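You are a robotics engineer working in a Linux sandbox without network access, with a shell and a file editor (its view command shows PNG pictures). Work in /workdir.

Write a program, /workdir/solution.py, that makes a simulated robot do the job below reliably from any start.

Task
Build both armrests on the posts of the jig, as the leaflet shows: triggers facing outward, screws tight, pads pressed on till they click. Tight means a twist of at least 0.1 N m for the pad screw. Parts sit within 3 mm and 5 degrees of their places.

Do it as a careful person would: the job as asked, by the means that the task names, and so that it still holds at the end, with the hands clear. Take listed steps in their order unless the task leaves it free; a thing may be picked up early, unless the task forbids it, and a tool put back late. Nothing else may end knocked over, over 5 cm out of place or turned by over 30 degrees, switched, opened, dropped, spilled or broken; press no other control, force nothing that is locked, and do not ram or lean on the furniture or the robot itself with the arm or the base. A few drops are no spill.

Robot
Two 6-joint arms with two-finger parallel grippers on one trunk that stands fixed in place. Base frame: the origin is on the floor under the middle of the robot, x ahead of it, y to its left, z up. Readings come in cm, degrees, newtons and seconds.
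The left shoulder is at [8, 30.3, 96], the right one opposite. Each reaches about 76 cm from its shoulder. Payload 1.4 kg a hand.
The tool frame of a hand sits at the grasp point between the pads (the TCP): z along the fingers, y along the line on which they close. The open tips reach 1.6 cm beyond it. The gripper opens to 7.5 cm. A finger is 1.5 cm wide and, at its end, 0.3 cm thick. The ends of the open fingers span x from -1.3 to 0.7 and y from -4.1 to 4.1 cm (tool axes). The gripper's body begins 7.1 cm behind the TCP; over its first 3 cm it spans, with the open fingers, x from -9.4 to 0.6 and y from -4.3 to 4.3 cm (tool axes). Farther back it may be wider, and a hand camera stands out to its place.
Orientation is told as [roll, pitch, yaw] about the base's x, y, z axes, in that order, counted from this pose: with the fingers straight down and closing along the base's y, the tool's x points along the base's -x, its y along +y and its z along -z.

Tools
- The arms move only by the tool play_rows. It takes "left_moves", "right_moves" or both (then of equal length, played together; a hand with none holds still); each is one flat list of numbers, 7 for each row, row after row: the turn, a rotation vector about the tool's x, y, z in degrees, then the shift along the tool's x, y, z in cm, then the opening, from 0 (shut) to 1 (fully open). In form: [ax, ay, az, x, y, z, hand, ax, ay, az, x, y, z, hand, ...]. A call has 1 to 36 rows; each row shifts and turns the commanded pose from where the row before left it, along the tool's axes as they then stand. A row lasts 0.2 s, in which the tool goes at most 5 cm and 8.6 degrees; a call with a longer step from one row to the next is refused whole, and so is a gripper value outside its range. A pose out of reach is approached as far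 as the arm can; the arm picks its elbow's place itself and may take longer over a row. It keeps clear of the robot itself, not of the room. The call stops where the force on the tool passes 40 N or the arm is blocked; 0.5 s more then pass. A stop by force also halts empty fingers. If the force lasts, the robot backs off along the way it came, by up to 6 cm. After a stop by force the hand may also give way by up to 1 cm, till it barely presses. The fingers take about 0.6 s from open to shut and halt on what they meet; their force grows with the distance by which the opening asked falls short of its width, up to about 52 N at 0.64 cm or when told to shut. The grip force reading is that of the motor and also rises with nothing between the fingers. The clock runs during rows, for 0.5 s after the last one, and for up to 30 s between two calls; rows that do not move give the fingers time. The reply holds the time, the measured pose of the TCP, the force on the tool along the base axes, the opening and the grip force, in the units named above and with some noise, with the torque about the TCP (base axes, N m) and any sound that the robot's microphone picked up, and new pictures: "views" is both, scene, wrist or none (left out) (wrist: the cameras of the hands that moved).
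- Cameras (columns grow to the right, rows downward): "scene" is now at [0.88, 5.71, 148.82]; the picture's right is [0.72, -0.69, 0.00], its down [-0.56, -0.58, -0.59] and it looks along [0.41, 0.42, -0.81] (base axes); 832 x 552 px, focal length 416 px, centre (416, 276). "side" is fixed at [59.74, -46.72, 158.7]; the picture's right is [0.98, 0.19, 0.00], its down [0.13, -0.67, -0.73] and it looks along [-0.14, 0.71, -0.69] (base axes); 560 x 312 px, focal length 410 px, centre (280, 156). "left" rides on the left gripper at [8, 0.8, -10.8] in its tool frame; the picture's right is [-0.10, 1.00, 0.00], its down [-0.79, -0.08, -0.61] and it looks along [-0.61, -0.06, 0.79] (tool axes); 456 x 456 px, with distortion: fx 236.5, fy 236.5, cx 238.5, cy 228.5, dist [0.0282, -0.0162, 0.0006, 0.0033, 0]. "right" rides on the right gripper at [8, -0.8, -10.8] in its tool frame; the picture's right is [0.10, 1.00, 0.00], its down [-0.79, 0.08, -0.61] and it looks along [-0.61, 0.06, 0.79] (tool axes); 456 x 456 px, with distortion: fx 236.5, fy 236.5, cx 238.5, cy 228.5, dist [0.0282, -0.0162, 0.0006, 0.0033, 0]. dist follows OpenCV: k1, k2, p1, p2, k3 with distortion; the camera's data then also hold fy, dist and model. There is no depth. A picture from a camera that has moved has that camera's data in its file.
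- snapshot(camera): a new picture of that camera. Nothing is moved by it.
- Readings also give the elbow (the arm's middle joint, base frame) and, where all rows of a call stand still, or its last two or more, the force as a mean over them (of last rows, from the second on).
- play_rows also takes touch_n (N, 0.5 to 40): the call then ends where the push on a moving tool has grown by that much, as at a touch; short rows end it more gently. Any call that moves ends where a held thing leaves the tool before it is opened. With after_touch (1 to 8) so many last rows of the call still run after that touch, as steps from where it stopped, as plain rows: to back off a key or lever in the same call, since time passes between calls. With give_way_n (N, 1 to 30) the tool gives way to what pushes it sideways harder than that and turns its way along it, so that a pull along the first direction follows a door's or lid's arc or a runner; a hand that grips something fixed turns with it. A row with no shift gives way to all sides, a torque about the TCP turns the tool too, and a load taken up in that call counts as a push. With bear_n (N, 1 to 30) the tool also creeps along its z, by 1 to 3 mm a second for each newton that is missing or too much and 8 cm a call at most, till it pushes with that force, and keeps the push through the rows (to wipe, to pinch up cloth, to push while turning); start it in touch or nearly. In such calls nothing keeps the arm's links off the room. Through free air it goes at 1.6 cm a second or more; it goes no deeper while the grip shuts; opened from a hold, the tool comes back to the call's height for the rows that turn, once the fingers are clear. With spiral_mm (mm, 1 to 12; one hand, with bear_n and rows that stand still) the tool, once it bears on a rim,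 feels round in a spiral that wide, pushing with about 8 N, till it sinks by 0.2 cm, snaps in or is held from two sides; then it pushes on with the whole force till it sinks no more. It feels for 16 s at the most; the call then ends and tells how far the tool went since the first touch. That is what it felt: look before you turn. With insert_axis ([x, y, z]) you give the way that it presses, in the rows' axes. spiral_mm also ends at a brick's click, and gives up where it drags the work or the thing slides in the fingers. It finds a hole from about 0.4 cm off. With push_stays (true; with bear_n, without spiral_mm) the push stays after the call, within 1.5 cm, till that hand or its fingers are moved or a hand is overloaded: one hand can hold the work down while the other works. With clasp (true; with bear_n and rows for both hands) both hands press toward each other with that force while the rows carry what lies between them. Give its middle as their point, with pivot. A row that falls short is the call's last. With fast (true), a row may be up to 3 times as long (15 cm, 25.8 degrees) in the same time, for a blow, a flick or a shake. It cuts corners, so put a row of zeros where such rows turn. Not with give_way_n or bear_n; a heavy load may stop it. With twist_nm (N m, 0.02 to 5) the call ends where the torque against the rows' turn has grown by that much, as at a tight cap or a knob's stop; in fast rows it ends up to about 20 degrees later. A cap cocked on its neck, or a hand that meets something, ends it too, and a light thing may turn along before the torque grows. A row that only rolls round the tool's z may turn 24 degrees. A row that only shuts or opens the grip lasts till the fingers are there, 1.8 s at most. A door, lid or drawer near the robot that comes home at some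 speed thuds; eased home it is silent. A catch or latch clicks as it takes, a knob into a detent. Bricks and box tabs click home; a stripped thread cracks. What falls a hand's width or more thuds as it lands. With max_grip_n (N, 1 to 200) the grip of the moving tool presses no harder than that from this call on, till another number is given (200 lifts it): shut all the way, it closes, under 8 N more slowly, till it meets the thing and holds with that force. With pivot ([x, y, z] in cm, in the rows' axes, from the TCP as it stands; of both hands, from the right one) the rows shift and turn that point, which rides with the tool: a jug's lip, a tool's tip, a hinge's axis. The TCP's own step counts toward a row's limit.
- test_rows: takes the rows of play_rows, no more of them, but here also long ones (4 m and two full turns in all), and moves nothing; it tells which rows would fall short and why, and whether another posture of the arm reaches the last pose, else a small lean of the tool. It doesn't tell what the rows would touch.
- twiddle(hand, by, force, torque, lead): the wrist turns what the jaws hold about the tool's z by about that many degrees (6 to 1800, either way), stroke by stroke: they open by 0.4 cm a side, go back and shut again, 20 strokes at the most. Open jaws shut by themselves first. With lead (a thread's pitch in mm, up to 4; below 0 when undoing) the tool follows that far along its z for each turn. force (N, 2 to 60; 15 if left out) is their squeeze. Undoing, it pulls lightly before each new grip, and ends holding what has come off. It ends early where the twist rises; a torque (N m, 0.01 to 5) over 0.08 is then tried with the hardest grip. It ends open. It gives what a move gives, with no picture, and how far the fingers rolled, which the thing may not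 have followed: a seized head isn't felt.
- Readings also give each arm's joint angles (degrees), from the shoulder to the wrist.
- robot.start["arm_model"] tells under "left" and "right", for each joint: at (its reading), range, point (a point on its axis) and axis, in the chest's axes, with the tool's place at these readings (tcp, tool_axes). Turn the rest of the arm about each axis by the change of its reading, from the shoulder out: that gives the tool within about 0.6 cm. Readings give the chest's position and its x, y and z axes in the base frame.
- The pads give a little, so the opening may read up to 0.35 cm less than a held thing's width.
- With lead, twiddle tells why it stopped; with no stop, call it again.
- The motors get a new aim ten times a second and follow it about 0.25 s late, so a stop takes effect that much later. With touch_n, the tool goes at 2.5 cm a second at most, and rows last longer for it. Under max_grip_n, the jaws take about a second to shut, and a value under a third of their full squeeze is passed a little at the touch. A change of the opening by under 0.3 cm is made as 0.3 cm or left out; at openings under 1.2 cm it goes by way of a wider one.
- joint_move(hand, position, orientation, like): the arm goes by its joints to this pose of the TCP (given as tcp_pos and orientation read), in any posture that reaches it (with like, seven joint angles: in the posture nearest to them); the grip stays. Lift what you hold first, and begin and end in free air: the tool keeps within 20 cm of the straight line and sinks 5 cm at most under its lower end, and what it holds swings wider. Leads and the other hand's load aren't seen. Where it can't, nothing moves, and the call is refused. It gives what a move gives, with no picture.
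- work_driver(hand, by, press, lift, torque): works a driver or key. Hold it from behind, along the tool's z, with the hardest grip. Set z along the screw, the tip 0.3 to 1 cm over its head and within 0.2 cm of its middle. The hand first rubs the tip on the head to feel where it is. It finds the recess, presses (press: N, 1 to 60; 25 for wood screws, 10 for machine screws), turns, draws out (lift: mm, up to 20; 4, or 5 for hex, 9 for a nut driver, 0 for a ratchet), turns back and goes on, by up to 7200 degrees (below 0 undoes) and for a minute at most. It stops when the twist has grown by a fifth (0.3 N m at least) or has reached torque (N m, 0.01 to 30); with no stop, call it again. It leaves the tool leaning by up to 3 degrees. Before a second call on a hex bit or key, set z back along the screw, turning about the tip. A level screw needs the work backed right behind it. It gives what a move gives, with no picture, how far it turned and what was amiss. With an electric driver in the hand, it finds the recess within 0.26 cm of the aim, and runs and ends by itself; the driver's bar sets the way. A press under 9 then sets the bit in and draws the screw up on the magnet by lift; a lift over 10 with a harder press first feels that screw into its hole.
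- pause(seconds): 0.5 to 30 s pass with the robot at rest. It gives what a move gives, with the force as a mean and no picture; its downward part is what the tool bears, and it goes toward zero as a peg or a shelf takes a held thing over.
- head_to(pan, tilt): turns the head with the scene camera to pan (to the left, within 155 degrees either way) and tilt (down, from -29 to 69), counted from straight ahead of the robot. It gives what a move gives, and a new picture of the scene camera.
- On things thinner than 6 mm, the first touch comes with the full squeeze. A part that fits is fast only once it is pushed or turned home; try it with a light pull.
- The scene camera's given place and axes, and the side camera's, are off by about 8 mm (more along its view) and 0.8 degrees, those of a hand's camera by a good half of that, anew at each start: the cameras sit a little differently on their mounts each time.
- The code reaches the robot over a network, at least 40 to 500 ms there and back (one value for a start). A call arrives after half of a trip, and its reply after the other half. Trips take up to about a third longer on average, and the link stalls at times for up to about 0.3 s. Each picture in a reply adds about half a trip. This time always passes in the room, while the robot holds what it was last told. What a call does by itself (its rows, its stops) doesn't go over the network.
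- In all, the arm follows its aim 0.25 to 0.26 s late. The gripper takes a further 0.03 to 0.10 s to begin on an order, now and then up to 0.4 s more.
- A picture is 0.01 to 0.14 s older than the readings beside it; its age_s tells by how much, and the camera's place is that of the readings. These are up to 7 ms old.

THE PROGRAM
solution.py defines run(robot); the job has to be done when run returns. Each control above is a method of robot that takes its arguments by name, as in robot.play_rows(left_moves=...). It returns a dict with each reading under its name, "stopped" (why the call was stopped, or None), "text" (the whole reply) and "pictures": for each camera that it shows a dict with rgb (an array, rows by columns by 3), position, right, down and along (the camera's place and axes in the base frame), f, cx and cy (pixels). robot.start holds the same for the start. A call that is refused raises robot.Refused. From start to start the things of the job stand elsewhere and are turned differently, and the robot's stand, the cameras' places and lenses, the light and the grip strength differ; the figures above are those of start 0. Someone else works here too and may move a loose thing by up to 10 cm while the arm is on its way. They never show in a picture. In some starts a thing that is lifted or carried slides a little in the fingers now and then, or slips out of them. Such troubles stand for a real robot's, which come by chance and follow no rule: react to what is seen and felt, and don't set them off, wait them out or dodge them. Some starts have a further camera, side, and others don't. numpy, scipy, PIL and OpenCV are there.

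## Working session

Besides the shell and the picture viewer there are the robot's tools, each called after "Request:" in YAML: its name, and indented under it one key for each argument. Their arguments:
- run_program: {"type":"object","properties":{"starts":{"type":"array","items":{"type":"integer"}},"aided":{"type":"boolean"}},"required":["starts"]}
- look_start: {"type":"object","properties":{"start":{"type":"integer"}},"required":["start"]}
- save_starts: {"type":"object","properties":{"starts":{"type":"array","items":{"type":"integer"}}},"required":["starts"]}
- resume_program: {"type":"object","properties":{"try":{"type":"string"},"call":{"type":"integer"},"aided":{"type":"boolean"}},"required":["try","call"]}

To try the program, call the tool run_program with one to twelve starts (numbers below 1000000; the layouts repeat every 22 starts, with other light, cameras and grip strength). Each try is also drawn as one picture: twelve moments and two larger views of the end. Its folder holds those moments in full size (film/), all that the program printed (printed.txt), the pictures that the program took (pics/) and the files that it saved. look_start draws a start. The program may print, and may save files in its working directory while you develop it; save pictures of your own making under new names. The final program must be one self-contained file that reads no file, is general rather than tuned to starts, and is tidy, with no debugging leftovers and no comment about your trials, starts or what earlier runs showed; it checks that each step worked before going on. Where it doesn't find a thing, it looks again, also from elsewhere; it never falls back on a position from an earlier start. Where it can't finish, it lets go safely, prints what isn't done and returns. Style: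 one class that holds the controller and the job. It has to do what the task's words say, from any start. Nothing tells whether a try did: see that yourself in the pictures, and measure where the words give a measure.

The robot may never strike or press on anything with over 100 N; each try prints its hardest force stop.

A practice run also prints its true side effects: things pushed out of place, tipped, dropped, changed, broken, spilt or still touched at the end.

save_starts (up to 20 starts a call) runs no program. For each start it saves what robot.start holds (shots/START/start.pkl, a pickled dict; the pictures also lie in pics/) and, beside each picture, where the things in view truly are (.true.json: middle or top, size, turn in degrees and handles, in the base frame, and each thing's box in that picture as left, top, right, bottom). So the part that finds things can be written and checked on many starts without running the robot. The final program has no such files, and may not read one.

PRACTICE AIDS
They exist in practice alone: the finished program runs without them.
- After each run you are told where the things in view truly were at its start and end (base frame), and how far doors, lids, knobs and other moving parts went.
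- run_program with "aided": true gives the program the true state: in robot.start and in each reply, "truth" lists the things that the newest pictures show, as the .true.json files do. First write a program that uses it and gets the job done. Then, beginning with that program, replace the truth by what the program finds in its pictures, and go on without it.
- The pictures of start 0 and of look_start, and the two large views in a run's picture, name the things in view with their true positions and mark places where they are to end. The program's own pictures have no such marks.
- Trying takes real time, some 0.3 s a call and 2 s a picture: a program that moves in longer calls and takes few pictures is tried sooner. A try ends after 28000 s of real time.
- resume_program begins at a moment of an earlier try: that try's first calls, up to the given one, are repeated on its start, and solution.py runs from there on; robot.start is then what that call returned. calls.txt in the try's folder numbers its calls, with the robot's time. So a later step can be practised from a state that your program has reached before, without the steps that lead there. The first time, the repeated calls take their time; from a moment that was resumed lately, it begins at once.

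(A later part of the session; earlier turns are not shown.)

```bash
cd /workdir && cat > p1.py <<'EOF'
from ed import *
open('/workdir/src/b1_shapes.py','a').write('''

def shoved(kind, starts, ways):
    """The poses, counted from where it lies, that a long part goes through as a fingertip slides from each start along its way (x + iy)."""
    width, length, radius, _ = FOOTPRINTS[kind]
    spread = (width ** 2 + length ** 2) / 3.8
    place, turn, poses = np.zeros(len(starts), complex), np.zeros(len(starts)), []
    for share in np.linspace(0, 1, 40):
        tip, way = (starts + share * ways - place) * np.exp(-1j * turn), ways * np.exp(-1j * turn)
        inward = tip.real.clip(radius - width, width - radius) + 1j * tip.imag.clip(radius - length, length - radius) - tip
        normal = np.exp(1j * np.angle(inward))
        sticking = way - 1j * tip * (tip.conj() * way).imag / (spread + abs(tip) ** 2)
        force = normal * np.exp(1j * np.angle(sticking / normal).clip(-0.38, 0.38))
        spin = (tip.conj() * force).imag / spread
        rate = np.maximum(radius + 0.4 - abs(inward), 0) / ((force + 1j * spin * tip) / normal).real
        place, turn = place + rate * force * np.exp(1j * turn), turn + rate * spin
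        poses.append(flat(place.real, place.imag, np.degrees(turn), 0))
    return np.swapaxes(poses[::3], 0, 1)


def strokes(thing):
    """Strokes of a fingertip over the table that move a part: for each its first spot, its way, and the poses that the part goes through."""
    if thing.kind in FOOTPRINTS:
        width, length, _, heights = FOOTPRINTS[thing.kind]
        rim = [(side * (width + 1) + 1j * y, -side) for side in (1, -1) for y in np.linspace(1.5 - length, length - 1.5, 7)]
        rim += [(x + 1j * end * (length + 1), -1j * end) for end in (1, -1) for x in (1.2 - width, 0, width - 1.2)]
        starts, ways = np.transpose([(start, inward * np.exp(1j * angle) * span)
                                     for (start, inward), angle, span in itertools.product(rim, np.linspace(-1, 1, 7), STROKE_LENGTHS)])
        for (start, way, poses), height in itertools.product(zip(starts, ways, shoved(thing.kind, starts, ways)), heights):
            yield apply(thing.pose, [start.real, start.imag, height]), thing.pose[:3, :2] @ [way.real, way.imag], thing.pose @ poses
    else:
        middle, points = top_of(thing), apply(thing.pose, box_beads(BOXES[thing.kind])[:, :3])
        for heading, span in itertools.product(ALL_ROUND, STROKE_LENGTHS):
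            along = rot(Z, heading)[:3, 0]
            back = ((middle - points[points[:, 2] < TABLE + 1.5]) @ along).max() + 0.9
            poses = shift(*np.outer(along, np.linspace(0, span, 14))) @ thing.pose
            yield np.r_[(middle - back * along)[:2], TABLE + 0.4], (span + 0.5) * along, poses


def from_shoulder(points):
    """How far points lie from the nearer shoulder, seen from above."""
    return np.hypot(points[..., 0] - 6, abs(points[..., 1]) - 30)
''')
sub('b1_shapes.py',"DRIVER_STOWED = ","STROKE_LENGTHS = (4, 7, 10, 13)\nDRIVER_STOWED = ")
sub('d_look.py',"np.hypot(cells[:, 0] - 6, abs(cells[:, 1]) - 30) < 76","from_shoulder(cells) < 76")
between('e_plan.py',"    def choose_stroke(self","    def poke(self",'''    def choose_stroke(self, thing):
        """How to rake a part that no grasp gets at into the open: the arm, the first tool pose and the way."""
        pose, boxes, spheres, options = thing.pose, self.obstacles([thing]), box_beads(BOXES[thing.kind]), []
        for spot, way, poses in strokes(thing):
            if from_shoulder(np.array([spot, spot + way])).max() < 75 and box_gap(np.r_[spot, 0][None], *boxes) > 0.3:
                gaps = box_gap(place_beads(poses, spheres), *boxes)
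                if gaps.min() > min(gaps[0], 0.5) - 0.1:
                    remote = from_shoulder(apply(poses[-1], spheres[:, :3])).min()
                    options.append((self.random.uniform(0, 8) + max(remote, 58), remote, spot, way, poses[-1]))
        ranked, found = [], []
        for _, remote, spot, way, thing.pose in sorted(options, key=first)[:150]:
            cost = min(self.ease_of_pick(thing), 7 + 0.5 * max(remote - 60, 0))
            ranked.append((cost + 0.15 * norm(way) + self.random.uniform(0, 0.3 * thing.tries), spot, way))
        thing.pose = pose
        for cost, spot, way in sorted(ranked, key=first):
            if len(found) < 12:
                for arm in self.arms.values():
                    gap, tool = self.poke(arm, thing, spot, way)
                    if gap > 0.03:
                        found.append((cost - 5 * gap, arm, tool, way))
        if not found:
            raise Trouble('no hand gets at the %s' % thing.kind)
        return min(found, key=first)[1:]

''')
sub('e_plan.py',"def poke(self, arm, thing, spot, way, pressing):","def poke(self, arm, thing, spot, way):")
sub('e_plan.py',"ignore=[thing] * bool(pressing or k > 1))","ignore=[thing] * (k > 1))")
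sub('e_plan.py',"""            steepness = -(0.03 if pressing else 0.002) * tilt[chosen]
""","")
sub('e_plan.py',"+ steepness - 0.1","- 0.002 * tilt[chosen] - 0.1")
between('f_job.py',"    def rake(self","    def set_aside",'''    def rake(self, thing):
        """Push a part into the open with shut fingers."""
        arm, tool, way, outcome = self.choose_stroke(thing)
        self.note('RAKE', thing.kind, arm.name, apply(tool, FINGER_ENDS), way, inverse(arm, tool), outcome[:2, 3], yaw_of(outcome))
        self.park(self.other(arm))
        self.jaws(arm, 0, 20)
        self.travel(arm, shift(z=3) @ tool)
        self.line(arm, shift(z=0.6) @ tool)
        self.settle(arm, tool, FINGER_ENDS, -0.1, 0.1, 0.12, 5)
        self.line(arm, shift(*way) @ tool, step=0.4, learn=0)
        self.note('raked', apply(self.tool(arm), FINGER_ENDS))
        self.line(arm, shift(*way + [0, 0, 3]) @ tool, learn=0)
        thing.pose, thing.distance = outcome, np.inf
        self.look_at(thing)

''')
sub('e_plan.py',"the arm, the first tool pose and the way.","the arm, the first tool pose, the way, and where the part should end.")
sub('e_plan.py',"0.3 * thing.tries), spot, way))","0.3 * thing.tries), spot, way, thing.pose))")
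sub('e_plan.py',"for cost, spot, way in sorted(ranked","for cost, spot, way, outcome in sorted(ranked")
sub('e_plan.py',"found.append((cost - 5 * gap, arm, tool, way))","found.append((cost - 5 * gap, arm, tool, way, outcome))")
EOF
python3 p1.py; cat sim.py; python3 t_r.py
```

```text
# offline run of the planner alone, with ideal handling
from lay import *
import time
def parts(D):
    out=[]
    for t in D.truth:
        k=KIND.get(t['name'])
        if k in RESTS:
            if k=='screw' and t['centre'][2]>74.5 and t['tilt']>40: continue
            b=body(k,flat(*t['centre'][:2],t['yaw'] or 0)@RESTS[k][int(k=='screw' and t['tilt']>120)][0]);b.loose=b.sure=True;b.score=1;out.append(b)
    return out
class Sim(Dev):
    def note(s,*a,**k):
        if a[0]=='MOVE': s.story.append('%s%s%s%.1f'%(a[1][:2],a[3][0].upper(),'=' if a[5] else '~' if a[6] else '>',a[4]))
        if a[0]=='GATHER': s.story.append('G')
    def look_at(s,t): return None,t
    def rider(s,*a): return 0
    def survey(s): pass
    def locate(s,*a,**k): return True
    def pick(s,arm,t,g): s.now=t;s.picked.append((t.kind,arm.name,t.pose.copy(),g))
    def rake(s,t):
        arm,tool,way,f=s.choose_stroke(t);s.story.append('RAKE%s %s %s %s'%(arm.name[0],str(apply(tool,FINGER_ENDS)),fmt(way),fmt(inverse(arm,tool))));t.pose=shift(*way)@t.pose
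    def put_down(s,arm,pose): s.now.pose=pose
    def insert(s,arm,seat,rel):
        t=s.now;t.pose=t.usual=seat.host.pose@shift(z=seat.part.stand)@seat.offset;t.loose=False;seat.post.parts[seat.name]=t
def setup(s,jitter=0,seed=0):
    D=scene(s);D.__class__=Sim;D.things+=parts(D);D.story=[];D.picked=[]
    D.posts=[Record(side=side,parts={},plan={},driven={},tight=set()) for side in (1,-1)]
    for post,kind in itertools.product(D.posts,('column','plate')):
        seat=D.seats(kind,post)[0];post.plan[kind]=body(kind,seat.host.pose@seat.offset)
    return D
def play(D):
    for kind in STEPS:
        n=0
        while D.open_seats(kind):
            if not D.loose(kind):
                seat=D.open_seats(kind)[0];t=body(kind,seat.host.pose@seat.offset);seat.post.parts[seat.name]=t;D.things.append(t);D.story.append('('+kind[:2]+')');continue
            try: D.mount(kind)
            except Trouble as e:
                t=max(D.loose(kind),key=lambda t:t.tries);D.story.append('!!%s %s'%(e,fmt(t.pose[:2,3])));n+=1
                if t.tries>2 or n>3: D.forget(t)
if __name__=='__main__':
    for s in map(int,sys.argv[1:]):
        t0=time.time();D=setup(s);play(D);print(s,*D.story,'[%.0fs]'%(time.time()-t0),flush=True)
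['G', 'RAKEl [68.14  6.85 74.76] [0.00 10 0.00] [11 82 35 28 70 87]', 'coL=1.3', 'coR~6.8'] 91.54646944999695
['RAKEl [74.92  4.42 75.3 ] [-1.71 3.62 0.00] [23 86 35 5.94 86 -98]', 'RAKEl [76.27  8.88 76.54] [-6.28 7.78 0.00] [23 87 34 -1.33 127 73]'] 181.87682557106018
```

```bash
cd /workdir && sed -i 's/t.pose=shift(\*way)@t.pose/t.pose=f;s.story.append("-> %s %.0f"%(fmt(f[:2,3]),yaw_of(f)))/' sim.py && cat > t_r2.py <<'EOF'
from sim import *
t0=time.time()
D=setup(0);D.things=[x for x in D.things if not x.loose or x.kind=='pad'];t=max(D.loose('pad'),key=lambda t:t.pose[0,3])
print(t.pose[:2,3],yaw_of(t.pose),D.jig.pose[:2,3],yaw_of(D.jig.pose))
for k in range(3):
    if t.loose: D.carry(None,t);print(D.story,time.time()-t0)
EOF
python3 t_r2.py; cat lay.py | head -30
```

```text
[79.4 14.6] 148.0 [48.6 37.3] 45.0
['RAKEl [74.92  4.42 75.3 ] [-1.71 3.62 0.00] [23 86 35 5.94 86 -98]', '-> [80 16] 138'] 24.794921875
['RAKEl [74.92  4.42 75.3 ] [-1.71 3.62 0.00] [23 86 35 5.94 86 -98]', '-> [80 16] 138', 'RAKEl [76.79  7.16 76.54] [-6.26 11 0.00] [22 88 33 -4.30 121 68]', '-> [79 20] 79'] 66.55095744132996
['RAKEl [74.92  4.42 75.3 ] [-1.71 3.62 0.00] [23 86 35 5.94 86 -98]', '-> [80 16] 138', 'RAKEl [76.79  7.16 76.54] [-6.26 11 0.00] [22 88 33 -4.30 121 68]', '-> [79 20] 79', 'paL~6.0'] 68.49209070205688
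from dv import *
import json
JIGS={s:(56,-3,0) for s in range(22)};JIGS.update({0:(48.6,37.3,45),18:(48.6,37.3,45),3:(56,27,0),4:(61,2,0),6:(56,7,0),7:(56,-8,0),9:(61,-8,0),12:(61,-13,0),13:(56,7,0),14:(55.6,2,0),16:(56,7,0),20:(56,-8,0),21:(56,17,0)})
def truth(s):
    T={}
    for f in glob.glob(f'/workdir/shots/{s}/pics/*.true.json'):
        d=json.load(open(f));L=d if isinstance(d,list) else [v for v in d.values() if isinstance(v,list)][0]
        for t in L: T[t['name'],tuple(t['centre'])]=t
    return list(T.values())
def scene(s):
    class R: start=pickle.load(open(f'/workdir/shots/{s}/start.pkl','rb'))
    D=Dev(R);T=truth(s)
    D.jig=body('jig',flat(*JIGS[s]));h=D.jig.pose@shift(14.25,-15.8)
    D.holder=body('holder',h);D.driver=body('driver',h@DRIVER_STOWED)
    D.things=[D.jig,zone(D.jig.pose,*SURROUNDINGS),D.holder,D.driver]
    for a in D.arms.values(): a.read=PARKED.copy()
    D.truth=T
    return D
def assembled(D,kinds=('column','trigger','spring','plate')):
    D.posts=[Record(side=s,parts={}) for s in (1,-1)]
    for k in kinds:
        for p in D.posts:
            s=D.seats(k,p)[0];t=body(k,s.host.pose@s.offset);p.parts[k]=t;D.things.append(t)
```

View /workdir/start0/pics/000_scene.png

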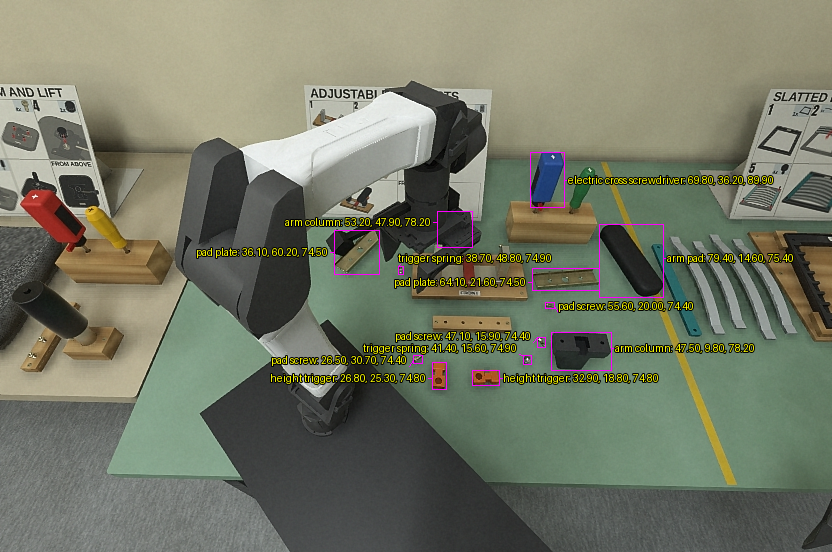

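```bash
cd /workdir && cat > t_l.py <<'EOF'
from off2 import *
ims=[]
for run in sorted(glob.glob('runs/068_*')):
    run=run.split('/')[1]
    try: D,L=loadrun(run,'setup')
    except Exception as e: print(run,e);continue
    i=[k for k,e in enumerate(L) if e[0]=='head_to'][1]
    restore(D,L,i,[i]);pic=L[i][2]['pictures']['scene']
    v=make_view(pic,body('block',picture_pose(pic)),D.robot_bodies()[1]);v.camera.sigma=0.8
    fit([(v,D.jig)],[D.jig],(8,6,4,3,2,2),8);accept(v.camera);v.camera.sigma=None
    print(run,end=' ');D.find_leaflet(v)
    z=D.things[-1];im=np.clip(v.rgb[...,::-1],0,255).astype(np.uint8).copy()
    pts=project(v,apply(z.pose,[[0,-30,0],[0,31,0],[0,31,30],[0,-30,30]])).astype(np.int32)
    cv2.polylines(im,[pts],True,(0,0,255),2);ims.append(cv2.resize(im[:400],(500,240)))
    del L
while len(ims)%3: ims.append(ims[0]*0)
cv2.imwrite('v/a.png',np.vstack([np.hstack(ims[k:k+3]) for k in range(0,len(ims),3)]))
EOF
python3 t_l.py
```

```text
068_start44 32 leaflet (np.int64(364), 0, np.float64(18.51349543287372))
068_start46 35 leaflet (np.int64(417), -8, np.float64(17.2918570670757))
068_start48 39 leaflet (np.int64(596), 4, np.float64(11.73359399574651))
068_start50 27 leaflet (np.int64(429), 7, np.float64(14.675427811462052))
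068_start51 30 leaflet (np.int64(536), 7, np.float64(15.523193953701213))
068_start54 28 leaflet (np.int64(339), -5, np.float64(19.108081108442953))
068_start56 28 leaflet (np.int64(465), -10, np.float64(14.81762333986492))
068_start58 29 leaflet (np.int64(539), 8, np.float64(17.8430138261168))
068_start59 32 leaflet (np.int64(477), 5, np.float64(17.051942463088878))
068_start60 28 leaflet (np.int64(361), -5, np.float64(18.976322184453654))
068_start62 27 leaflet (np.int64(331), 3, np.float64(18.47765178177033))
068_start63 [Errno 2] No such file or directory: 'runs/068_start63/log.pkl'
```

View /workdir/v/a.png

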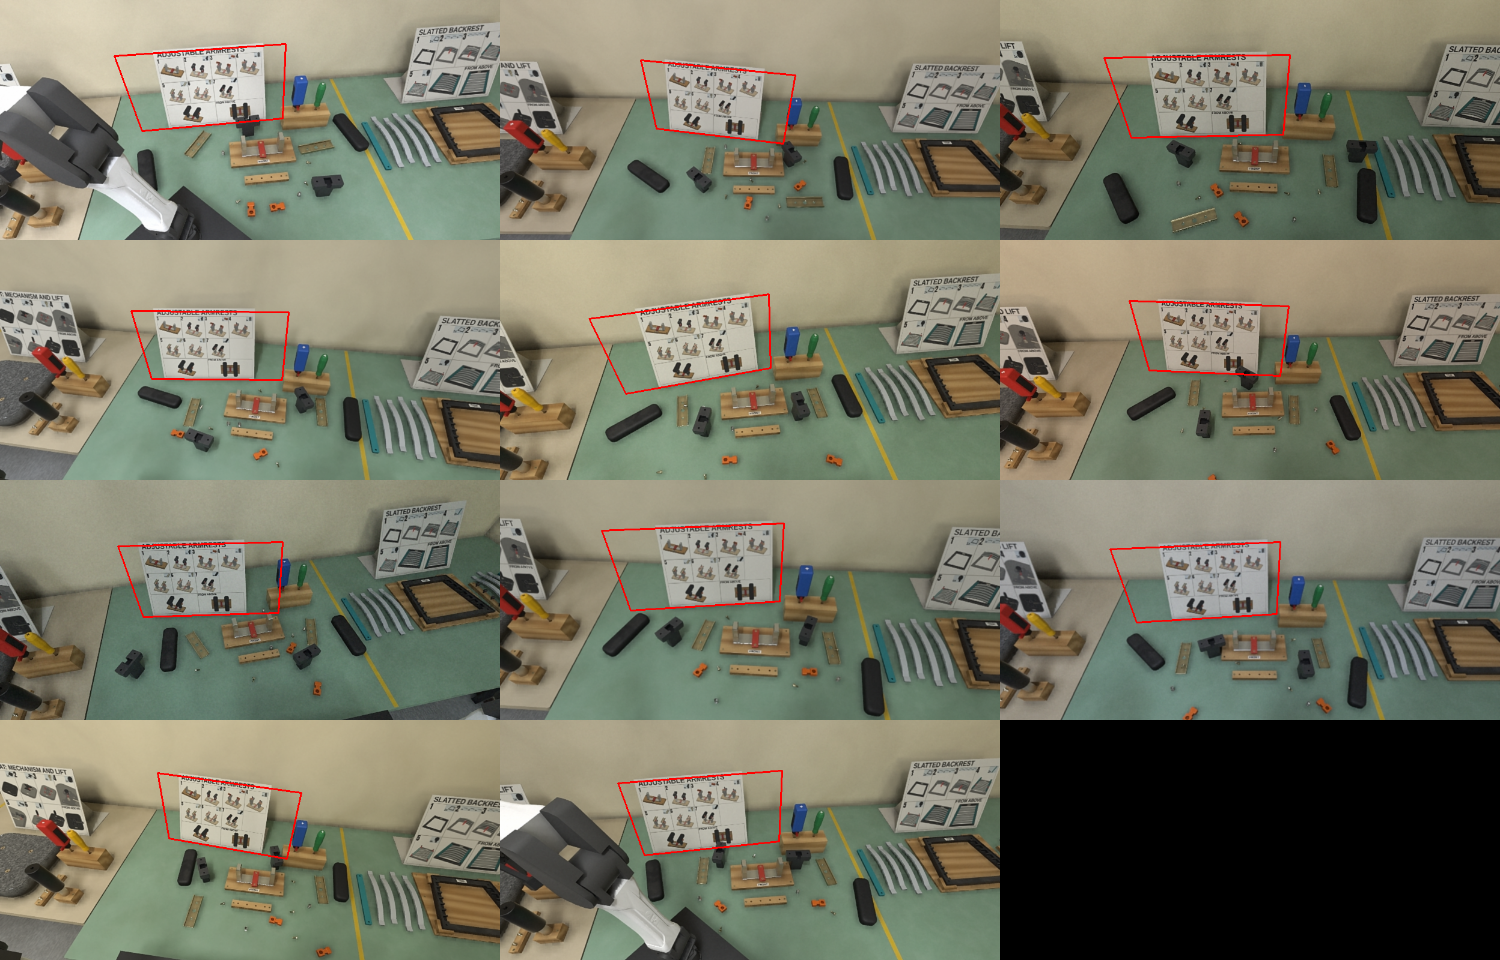

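```bash
cd /workdir && cat > p2.py <<'EOF'
from ed import *
between('d_look.py',"        spots, lines = spots[(abs","    def find_driver",'''        spots, lines = spots[(abs(spots[:, :2] - [25, 18]) < [19, 30]).all(1)], [(50, 0, 13, 16, 16)]
        for yaw in range(-18, 19) if len(spots) else ():
            ahead, along, _ = (spots @ rot(Z, yaw)[:3, :3]).T
            foot = np.percentile(ahead, 0.5)
            lines.append(((ahead < foot + 1).sum(), yaw, foot, *np.percentile(along[ahead < foot + 2], [1, 99])))
        _, yaw, foot, right, left = max(lines)
        self.note('leaflet', np.array(max(lines)), left - right)
        ends = min(right, left - LEAFLET_WIDTH) - 2, max(left, right + LEAFLET_WIDTH) + 2
        self.things.append(zone(self.jig.pose @ rot(Z, yaw) @ shift(foot - 0.7) @ rot(Y, 18), (0, 20, *ends, -5, 30)))

''')
sub('b1_shapes.py',"PAD_HEIGHT = 2.72","PAD_HEIGHT, LEAFLET_WIDTH = 2.72, 39")
EOF
python3 p2.py; sed -i 's/\[\[0,-30,0\],\[0,31,0\],\[0,31,30\],\[0,-30,30\]\]/[[0,z.boxes[0][2],0],[0,z.boxes[0][3],0],[0,z.boxes[0][3],30],[0,z.boxes[0][2],30]]/' t_l.py; python3 t_l.py
```

```text
068_start44 32 leaflet [364 0.00 19 -4.20 38] 41.84
068_start46 35 leaflet [417 -8.00 15 0.57 43] 42.01
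068_start48 39 leaflet [596 4.00 13 -4.43 37] 41.87
068_start50 27 leaflet [429 7.00 17 1.33 43] 41.84
068_start51 30 leaflet [536 7.00 18 -6.14 36] 41.99
068_start54 28 leaflet [339 -5.00 18 -0.80 41] 41.85
068_start56 28 leaflet [465 -10 12 2.70 44] 41.72
068_start58 29 leaflet [539 8.00 20 -8.67 33] 41.83
068_start59 32 leaflet [477 5.00 19 -7.93 34] 41.93
068_start60 28 leaflet [361 -5.00 17 1.25 43] 41.90
068_start62 27 leaflet [331 3.00 19 3.26 45] 42.09
068_start63 [Errno 2] No such file or directory: 'runs/068_start63/log.pkl'
```

View /workdir/v/a.png

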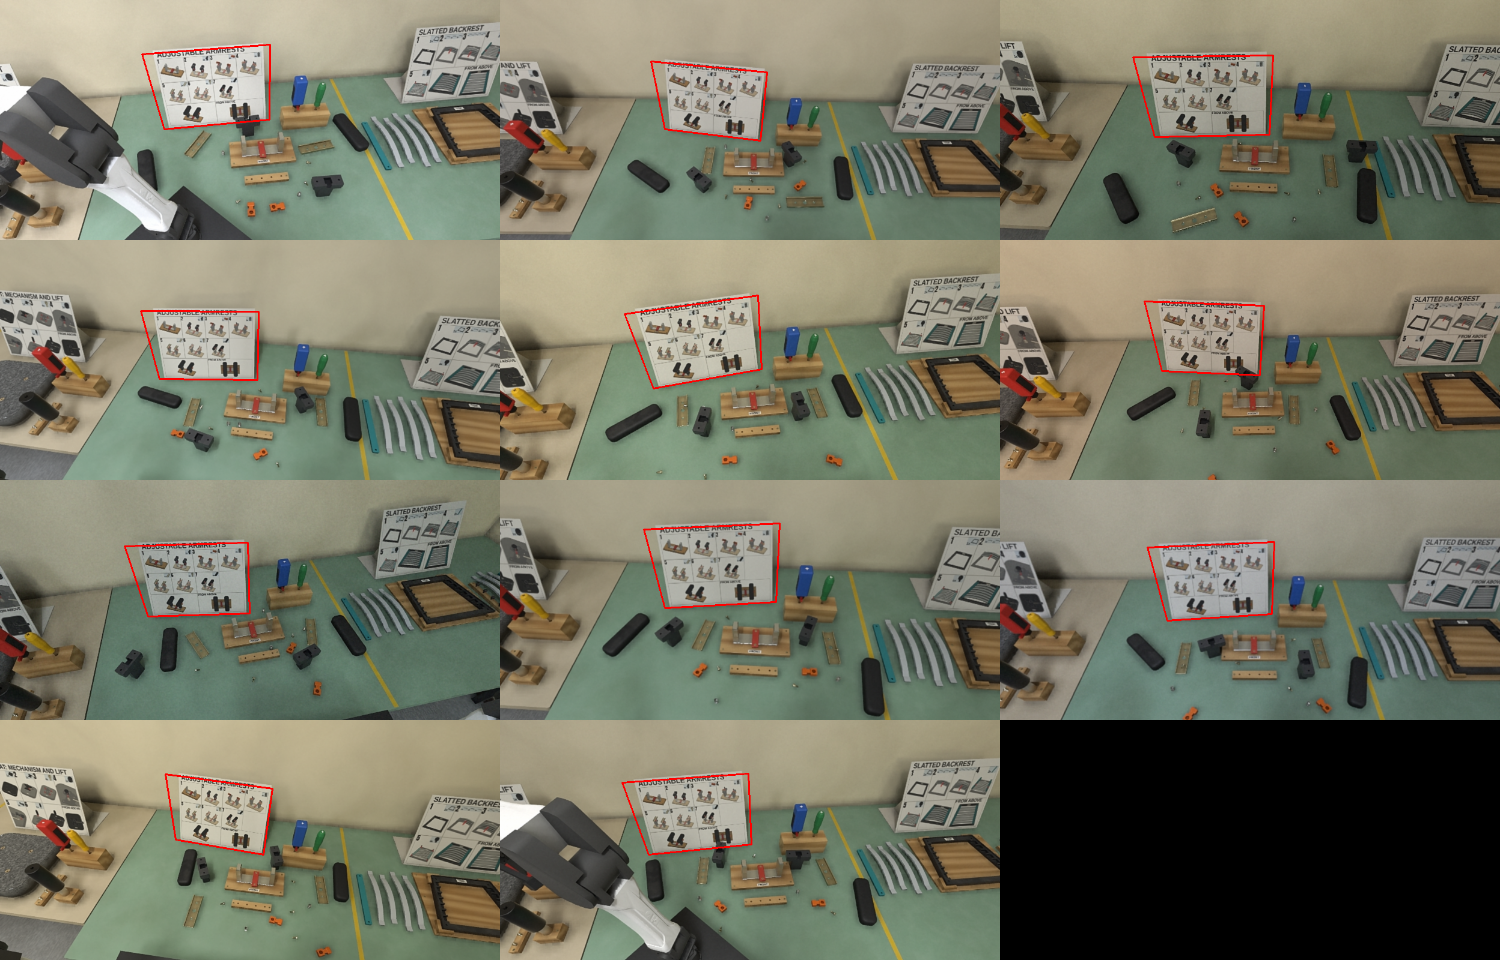

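```bash
cd /workdir && python3 - <<'EOF'
from ed import *
sub('b1_shapes.py',"2.72, 39","2.72, 42")
sub('d_look.py',"LEAFLET_WIDTH) - 2, max(left, right + LEAFLET_WIDTH) + 2","LEAFLET_WIDTH) - 1.5, max(left, right + LEAFLET_WIDTH) + 1.5")
EOF
cat sm.py; python3 -c "import devb"
```

```text
import sys,glob,re
# compact summary of runs
for d in sorted(sum((glob.glob('runs/%s'%a) or glob.glob('runs/%s_*'%a) for a in sys.argv[1:]),[]),key=lambda d:(d[:8],int(d.split('start')[-1]))):
    out=[];L=open(d+'/notes.txt').read().split('\n');m0=0;dips=0
    for k,l in enumerate(L):
        w=l.split()
        if len(w)<2 or not w[0].isdigit(): continue
        n=w[0]
        if w[1]=='MOVE':
            m0=int(n);dips=0;arm='L' if ' left ' in l else 'R'
            if ' None ' in l: out.append('%s>%s'%(w[2][:2],'~'*(' True ' in l)))
        elif w[1] in('probed','bit','pad'): dips+=1
        elif w[1]=='INSERTED':
            sh,a,b=[float(x) for x in re.findall(r'-?[\d.]+',l.split(w[2])[1])[:3]]
            odd=sh<(0.5 if w[2]=='screw' else 0.75) or a>dict(screw=.2,pad=.2).get(w[2],.11)
            out.append('%s%s%d/%d%s'%(w[2][:2],arm,dips,int(n)-m0,'(@%s %.2f %.2f %.2f)'%(n,sh,a,b) if odd else ''));dips=0
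        elif w[1]=='TIGHT': out.append('T%d'%dips);dips=0
        elif w[1]=='rubbed': out.append('r')
        elif w[1]=='GATHER': out.append('G')
        elif w[1]=='RAKE': out.append('RAKE@'+n)
        elif w[1]=='NARROW': out.append('N@'+n)
        elif w[1]=='tipped': out.append('tip@'+n)
        elif w[1]=='TROUBLE': out.append('\n   !!%s %s\n  '%(n,' '.join(w[2:])[:90]))
        elif w[1]=='!!' and w[3]!='None' : out.append('stop@%s(%s)'%(n,' '.join(w[3:])[15:70]))
        elif w[1]=='!!' and 'click' not in l: out.append('%s@%s'%(w[-1].strip("']"),n))
        elif w[1]=='CHECKPOINT' and w[2]=='inventory': out.append('inv%s'%n)
        elif w[1]=='FAILED': out.append('\n   FAILED@%s %s'%(n,' / '.join(x.strip() for x in L[k+1:] if x.strip() and not x[0].isdigit() and '^' not in x and '~' not in x)[-260:]))
        elif w[1] in('HALTED','DONE','GAVEUP'): out.append(w[1])
        elif w[1]=='END': out.append('@'+' '.join([n]+w[2:]))
    print(d[5:].replace('_start','_')+':',*out)
```

Request:
run_program:
  starts: [66,64]
  aided: true

```text
start 66: the program ran to its end; ended at 3387 s after 1043 calls; force stops 0; side effects: none; picture: runs/069_start66/film.png
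truly, at the start (base frame, cm): arm column middle [53.2, 47.9, 78.2], turned 48.0 degrees; height trigger middle [26.8, 25.3, 74.8], turned 42.0 degrees; trigger spring middle [38.7, 48.8, 74.9], turned 171.0 degrees; pad plate middle [36.1, 60.2, 74.5], turned -79.0 degrees; arm column middle [47.5, 9.8, 78.2], turned -137.0 degrees; height trigger middle [32.9, 18.8, 74.8], turned -41.0 degrees; trigger spring middle [41.4, 15.6, 74.9], turned 41.0 degrees; pad plate middle [64.1, 21.6, 74.5], turned 52.0 degrees; pad screw middle [26.5, 30.7, 74.4], turned -60.0 degrees; arm pad middle [14.4, 65.3, 75.4], turned 147.0 degrees; pad screw middle [60.9, 37.3, 74.4], turned -163.0 degrees; arm pad middle [79.4, 14.6, 75.4], turned 148.0 degrees
truly, at the end (base frame, cm): arm column middle [43.6, 42.1, 81.7], turned 135.0 degrees; height trigger middle [42.7, 43.1, 85.1], turned 134.0 degrees; pad plate middle [43.5, 42.2, 86.4], turned -44.0 degrees; arm column middle [53.5, 32.2, 81.7], turned -45.0 degrees; height trigger middle [54.4, 31.2, 85.1], turned -46.0 degrees; trigger spring middle [43.5, 42.2, 85.8], turned 77.0 degrees; pad plate middle [53.4, 32.2, 86.4], turned 134.0 degrees; arm pad middle [43.5, 42.2, 87.3], turned 136.0 degrees; arm pad middle [80.6, 17.5, 75.4], turned 144.0 degrees; cross screwdriver middle [75.8, 30.2, 84.1], turned -45.0 degrees; edge strip middle [80.0, 3.6, 74.4], turned -45.0 degrees; back slat middle [84.6, 1.1, 75.4], turned 45.0 degrees; electric cross screwdriver middle [69.9, 36.5, 89.9], turned -46.0 degrees; back slat middle [88.1, -2.4, 75.4], turned 45.0 degrees; back slat middle [91.6, -5.9, 75.4], turned 45.0 degrees; back slat middle [95.2, -9.5, 75.4], turned 45.0 degrees
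truly, parts that move: way bar (green end pushed in: it drives in; red: o slides from -5 (shut) to 5 (open) mm: 5 at the start, 5 to 5 on the way, 5 at the end; electric cross screwdriver shaft turns from 0 (shut) to 360 (open) degrees: 0 at the start, -9638.5 to 0 on the way, -9638.5 at the end
Setback while trying to mount a plate: the plate is not in the fingers

start 64: the program ran to its end; ended at 2128 s after 795 calls; force stops 0; side effects: none; picture: runs/069_start64/film.png
truly, at the start (base frame, cm): arm column middle [58.1, 15.9, 78.2], turned 70.0 degrees; height trigger middle [46.6, 5.9, 74.8], turned -129.0 degrees; trigger spring middle [35.9, -17.0, 74.9], turned 69.0 degrees; pad plate middle [38.2, 17.0, 74.5], turned -21.0 degrees; arm column middle [34.9, -24.5, 78.2], turned 6.0 degrees; height trigger middle [37.2, 3.9, 74.8], turned 120.0 degrees; trigger spring middle [27.1, -22.5, 74.9], turned 118.0 degrees; pad plate middle [53.8, -27.9, 74.5], turned -62.0 degrees; pad screw middle [42.1, -24.4, 74.4], turned 158.0 degrees; pad screw middle [24.1, -29.8, 74.4], turned 137.0 degrees; arm pad middle [47.1, 39.8, 75.4], turned -120.0 degrees; pad screw middle [42.4, -20.6, 74.4], turned 77.0 degrees; pad screw middle [23.1, -22.0, 74.4], turned 115.0 degrees; arm pad middle [44.6, -44.1, 75.4], turned -113.0 degrees; short gas lift middle [36.6, 66.5, 84.1], turned -90.0 degrees; cross screwdriver middle [55.5, 65.2, 84.1], turned -90.0 degrees
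truly, at the end (base frame, cm): arm column middle [55.6, -1.0, 81.7], turned 90.0 degrees; height trigger middle [55.6, -16.3, 85.1], turned -89.0 degrees; pad plate middle [55.5, -15.0, 86.4], turned -91.0 degrees; arm column middle [55.6, -15.0, 81.7], turned -90.0 degrees; height trigger middle [55.6, 0.4, 85.1], turned 90.0 degrees; pad plate middle [55.7, -1.1, 86.4], turned -91.0 degrees; arm pad middle [55.7, -1.1, 87.3], turned 89.0 degrees; arm pad middle [55.5, -15.0, 87.3], turned -91.0 degrees
truly, parts that move: way bar (green end pushed in: it drives in; red: o slides from -5 (shut) to 5 (open) mm: 5 at the start, 5 to 5 on the way, 5 at the end; electric cross screwdriver shaft turns from 0 (shut) to 360 (open) degrees: 0 at the start, -9523.7 to 0 on the way, -9523.7 at the end
Setback while trying to mount a trigger: a straight move is out of reach
```

```bash
cd /workdir && python3 sm.py 069 && grep -n "RAKE\|raked\|TROUBLE\|stock" runs/069_start66/notes.txt | tail -30 | cut -c1-220
```

```text
069_64: inv42 coR1/28 co> coL1/27 trR3/42 
   !!181 a straight move is out of reach
   trR1/44 spR1/21 spR1/30 plR1/34 plR1/25 sc> scR1/29 sc> scR1/34 scR1/41 scR1/31 T1 T1 T1 T1 pa> paR1/29 snap@750 paR1/27 snap@792 DONE @795 t=2128 real=2171 cpu=195
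069_66: inv77 G sc>~ coL1/41 coL1/38 trL1/22 trL2/54 r r spL2/60 spL0/60 spL0/60 spL0/63 r spL1/43 plL1/36 pl>~ 
   !!421 the plate is not in the fingers
   pl>~ plL1/32(@476 0.93 0.15 0.00) sc> sc> sc>~ scL1/29 scL1/34 scL1/25 scL1/43 T1 T1 T1 T1 RAKE@839 paL2/42 snap@917 RAKE@920 RAKE@931 RAKE@943 RAKE@955 RAKE@969 RAKE@980 RAKE@994 RAKE@1005 RAKE@1020 RAKE@1032 RAKE@1043 HALTED @1043 t=3387 real=4587 cpu=1791
810:961 raked [73 13 77]
811:965 stock [81 19] [('pad', 81, 17, 0.63)]
814:969 stock [81 17] [('pad', 80, 17, 0.7)]
815:969 RAKE pad left [75 7.16 75] [-2.39 6.58 0.00] [20 87 35 5.02 82 -101] [81 19] 124.45
819:975 raked [73 13 77]
820:978 stock [81 19] [('pad', 80, 17, 0.7)]
823:979 stock [80 17] [('col', 74, 14, 0.56)]
824:980 stock [80 17] [('pad', 81, 17, 0.68)]
825:980 RAKE pad left [74 8.53 75] [-4.52 12 0.00] [27 92 30 4.01 139 111] [81 18] 141.43
830:988 raked [69 20 76]
831:991 stock [81 18] [('pad', 81, 17, 0.66)]
834:994 stock [81 17] [('pad', 81, 17, 0.66)]
835:994 RAKE pad left [72 9.09 75] [-1.20 3.82 -0.00] [25 86 35 8.92 107 -83] [81 17] 140.14
841:1002 raked [71 13 76]
842:1004 stock [81 17] [('pad', 80, 17, 0.68)]
845:1005 stock [80 17] [('pad', 81, 17, 0.66)]
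846:1005 RAKE pad left [72 9.32 75] [-1.12 3.84 0.00] [26 86 35 13 108 -101] [81 17] 138.98
852:1013 raked [71 13 75]
853:1017 stock [81 17] [('pad', 81, 16, 0.54)]
856:1020 stock [81 16] [('pad', 81, 16, 0.56)]
857:1020 RAKE pad left [72 9.63 75] [-1.48 6.84 0.00] [26 85 42 -2.25 112 -77] [81 16] 134.94
863:1029 raked [71 16 76]
864:1031 stock [81 16] [('pad', 81, 16, 0.6)]
867:1032 stock [81 16] [('pad', 80, 17, 0.6)]
868:1032 RAKE pad left [72 9.04 75] [-1.39 3.75 -0.00] [25 85 37 5.06 107 -79] [80 17] 142.96
871:1037 raked [71 13 76]
872:1039 stock [80 17] [('pad', 80, 17, 0.64)]
875:1042 stock [80 17] []
876:1043 stock [80 17] [('pad', 80, 17, 0.65)]
877:1043 RAKE pad left [73 9.14 75] [-3.51 9.36 -0.00] [26 87 35 5.69 110 -88] [80 17] 143.25
```

```bash
cd /workdir && grep -n "RAKE\|raked\|settle\|stopped" runs/069_start66/notes.txt | awk -F: '$2+0>=835 && $2+0<=950' | cut -c1-200 | grep -v "^[0-9]*:\(8[6-9]\|90\|91\)" | head -40; cat x18.py; ls runs/069_start66/film | head -20
```

```text
727:839 RAKE pad left [75 3.85 76] [-2.98 6.33 -0.00] [23 88 34 -1.67 85 -98] [80 16] 129.70
728:842   settle [-0.08 0.24 -0.18 0.13 0.31 0.32] [23 89 33 -1.16 85 -98]
729:843   settle [-0.10 0.07 -0.18 -0.23 -0.19 -0.41] [23 89 31 0.37 85 -98]
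730:844   settle [-0.27 0.18 -1.06 0.11 0.71 -0.27] [23 90 29 1.17 85 -98]
731:845   settle [-0.29 0.18 -1.21 0.27 0.88 -0.35] [23 90 29 1.10 85 -98]
732:846   settle [0.03 0.11 0.20 -0.41 -0.80 -0.14] [23 89 32 0.41 85 -98]
733:848 raked [72 10 76]
773:920 RAKE pad left [75 5.49 76] [-2.76 6.43 0.00] [21 87 34 1.29 82 -102] [81 18] 127.69
774:923   settle [-0.01 0.06 -0.86 0.20 0.77 0.02] [21 87 34 1.15 82 -102]
775:924   settle [0.07 -0.03 -0.28 0.21 0.62 0.24] [21 86 36 -0.34 81 -102]
776:925   settle [0.09 0.02 -0.12 0.39 0.52 0.32] [21 86 36 -0.61 81 -102]
777:926   settle [-0.04 -0.02 0.19 0.25 0.30 0.04] [21 87 35 0.15 82 -102]
778:927   settle [-0.07 -0.05 0.06 0.20 0.59 -0.00] [21 87 35 -0.11 82 -102]
779:928 raked [73 12 77]
784:931 RAKE pad left [75 5.63 76] [-0.30 3.99 0.00] [22 87 34 1.35 85 -102] [81 18] 137.87
785:934   settle [0.17 -0.03 -0.85 0.29 0.13 -0.02] [22 86 36 1.37 85 -102]
786:935   settle [-0.06 -0.11 -0.19 -0.06 0.52 0.07] [22 87 35 0.61 85 -103]
787:936   settle [0.09 -0.03 0.38 0.21 -0.21 0.30] [22 87 36 0.25 84 -102]
788:937   settle [-0.16 0.04 -0.63 0.56 1.37 0.37] [22 87 35 -0.27 85 -103]
789:938   settle [0.13 0.03 0.29 0.06 -0.44 0.58] [22 87 36 0.96 84 -102]
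790:940 raked [75 9.57 78]
795:943 RAKE pad left [75 5.52 75] [-0.27 3.99 -0.00] [21 89 34 -1.19 81 -98] [81 18] 137.42
796:946   settle [0.10 -0.06 -0.50 0.12 0.00 0.22] [21 88 35 -1.04 81 -98]
797:947   settle [0.05 -0.02 -0.13 0.12 0.18 0.35] [21 88 35 -1.81 81 -99]
798:948   settle [0.05 -0.04 -0.13 0.29 0.21 0.19] [21 88 36 -2.13 81 -98]
799:949   settle [0.09 -0.07 0.10 0.01 -0.23 0.40] [21 88 36 -1.55 81 -99]
800:950   settle [0.02 -0.07 -0.27 0.24 0.14 0.26] [21 88 35 -1.48 81 -98]
from devb import *
class Exp(Dev):
    drop=False
    def put_down(s,arm,pose):
        if not s.drop: return super().put_down(arm,pose)
        s.drop=False;k=arm.held.kind;rng=np.random.default_rng(s.n)
        for _ in range(30):
            goal=shift(z=rng.uniform(5,11))@pose@rot(Z,rng.uniform(-40,40))@rot(Y,rng.uniform(-35,35))@rot(X,rng.uniform(-25,25))@inv(arm.grip)
            q=inverse(arm,goal)
            if joint_room(q)>0 and s.clearance(arm,q)>2: break
        s.travel(arm,goal);s.jaws(arm,arm.width+1.5);s.call('pause',seconds=2)
        s.note('DROPPED',k,goal[:3,3]);s.tell(k,goal[:3,3]);s.lose(arm)
    def attempt(s,f):
        try: s.free_hands();f()
        except Trouble as e: s.note('XT',e);s.counted=False
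def run(robot):
    D=Exp(robot)
    try:
        D.set_up();D.checkpoint('setup');D.take_inventory();D.checkpoint('inv')
        far=[t for t in D.loose('pad') if t.pose[0,3]>75]
        behind=[t for t in D.loose('screw') if apply(inv(D.jig.pose),t.pose[:3,3])[0]>6 and abs(apply(inv(D.jig.pose),t.pose[:3,3])[1])<10]
        if far:
            for k in range(5):
                t=max(D.loose('pad'),key=lambda t:t.pose[0,3])
                if t.pose[0,3]<55: break
                D.attempt(lambda:D.carry(*D.look_at(t),False));D.tell('pad',np.array([75,14]))
        elif behind:
            for k in range(4):
                D.attempt(lambda:D.note('GATHERED',D.gather('column')))
        else:
            for kind in ('column','spring','column','spring','column'):
                if time.time()-D.t0>1000: break
                D.drop=True;D.attempt(lambda:D.carry(*D.find(kind),False))
                for k in range(5):
                    if not D.counted: D.attempt(D.take_inventory)
                    down=[t for t in D.loose(kind) if has_fallen(t)]
                    D.note('STATE',[(fmt(t.pose[:2,3]),fmt(t.pose[2,:3])) for t in D.loose(kind)])
                    if not down: break
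                    D.attempt(lambda:D.carry(*D.look_at(down[0]),False))
                    for t in D.loose(kind)[-1:]: D.tell(kind,t.pose[:3,3])
        D.note('DONE')
    except Halt: D.note('HALTED')
    except Exception: D.note('FAILED',traceback.format_exc()[-700:])
    finally: D.save()
00_0s.png
01_82s.png
02_147s.png
03_321s.png
04_520s.png
05_897s.png
06_1116s.png
07_1509s.png
08_1857s.png
09_2506s.png
10_2929s.png
11_3387s.png
```

View /workdir/runs/069_start66/film.png

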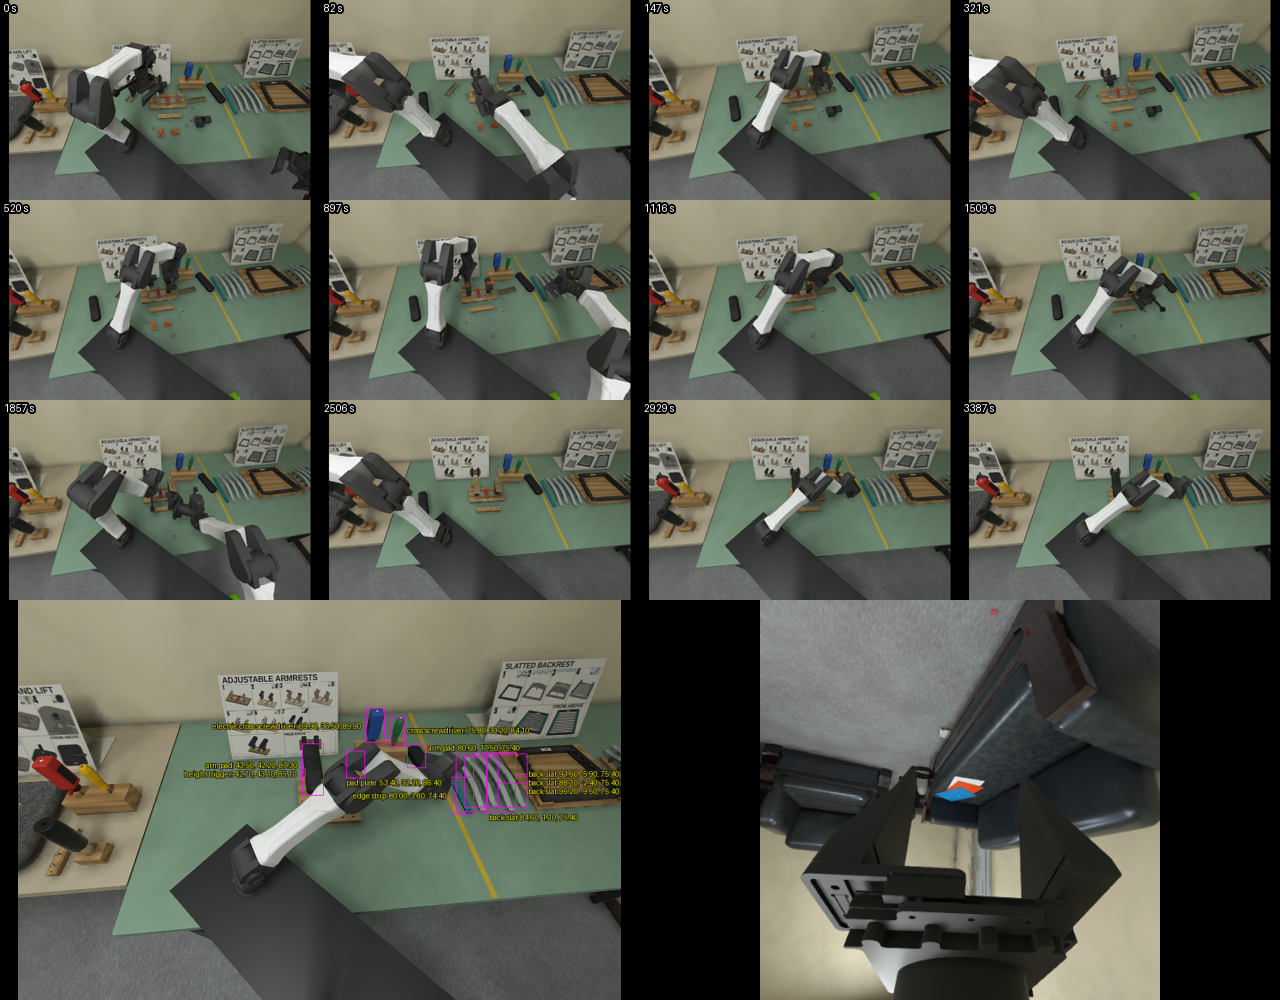

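```bash
cd /workdir && grep -n -B1 "^HOOKS" src_v*/b1_shapes.py | cut -c1-260; for d in runs/0[56]*_start22 runs/0[56]*_start0 runs/0[56]*_start44; do [ -f $d/notes.txt ] && { echo $d; grep "RAKE\|raked\|TRUTH pad\|XT" $d/notes.txt | cut -c1-170 | head -9; }; done
```

```text
src_v8/b1_shapes.py-27-# Where a fingertip catches the far side of a long part: how far from its axis, where along it, how high, and how hard it presses down.
src_v8/b1_shapes.py:28:HOOKS = {'pad': (2.9, (-8, -4, 4, 8), 2.4, 4), 'plate': (2.8, (-5.5, -2, 2, 5.5), 0.4, 0)}
runs/056_start22
runs/057_start22
runs/058_start22
runs/059_start22
runs/066_start22
runs/067_start22
52 RAKE pad left [78 11 77] [-9.55 9.55 0.00] 5 [15 86 35 2.50 102 104]
63 raked [66 21 75]
66 TRUTH pad [([79.2, 14.7, 75.4], 147.0, 0, {})]
70 RAKE pad left [78 11 77] [-7.42 7.43 0.00] 5 [15 86 34 3.41 102 101]
80 raked [68 18 74]
83 TRUTH pad [([79.1, 14.7, 75.4], 146.0, 0, {})]
86 RAKE pad left [77 11 77] [-9.55 9.55 0.00] 5 [15 85 37 2.29 104 104]
96 raked [66 21 75]
102 TRUTH pad [([78.6, 14.9, 75.4], 144.0, 0, {})]
runs/068_start44
```

```bash
cd /workdir && cat t_v.py mo.py t_s.py; python3 t_v.py 069_66 4 838 839 851 852 919 920 930 931
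```

```text
# t_v.py run call... : tile the pictures of these calls
import sys,pickle,cv2,numpy as np
from vis0 import tile
from devb import readlog
L=readlog(sys.argv[1].replace('_','_start'))
ims=[];lab=[]
for i in map(int,sys.argv[3:]):
    for k,p in L[i][2].get('pictures',{}).items():
        im=(255*(np.array(p['rgb'])[...,::-1]/255.)**.75).astype(np.uint8);ims.append(cv2.resize(im,(int(im.shape[1]*456/im.shape[0]),456))[:,:456] if im.shape[0]!=456 else im);lab.append('%d %s'%(i,k))
tile(ims,int(sys.argv[2]),labels=lab)
import sys,glob,cv2
from vis0 import tile
# mo.py cols size run:call ...
F=[f for a in sys.argv[3:] for f in sorted(glob.glob('runs/%s/o%03d_*.jpg'%(a.split(':')[0].replace('_','_start'),int(a.split(':')[1]))))]
tile([cv2.resize(cv2.imread(f),(int(sys.argv[2]),)*2,interpolation=cv2.INTER_AREA) for f in F],int(sys.argv[1]),labels=[f.split('/')[1][9:]+' '+f.split('/')[-1][1:-4] for f in F])
import shutil;shutil.copy('v/a.png','v/b.png')
# t_s.py run kind : history of true places of a kind
from light import *
r=sys.argv[1].replace('_','_start');name=[k for k,v in KIND.items() if v==sys.argv[2]][0]
L=light(r);known=[];ev=[]
for i,(c,k,d,s) in enumerate(L):
    if d.get('pictures'):
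        for t in d.get('truth',[]):
            if t['name']==name and all(norm(np.array(t['centre'])-p)>.45 for p in known):
                known.append(np.array(t['centre']))
                if not any(v['held']==sys.argv[2] for v in s.values()): ev.append((i,'at %s y%s t%s'%(t['centre'],t.get('yaw'),t.get('tilt'))))
for n,l in notes(r):
    w=l.split()
    if w[0] in('TROUBLE','tipped') or w[0] in('MOVE','RAKE','GATHER','INSERTED') and w[1]==sys.argv[2]: ev.append((n,l[:110]))
for e in sorted(ev,key=first): print(*e)
```

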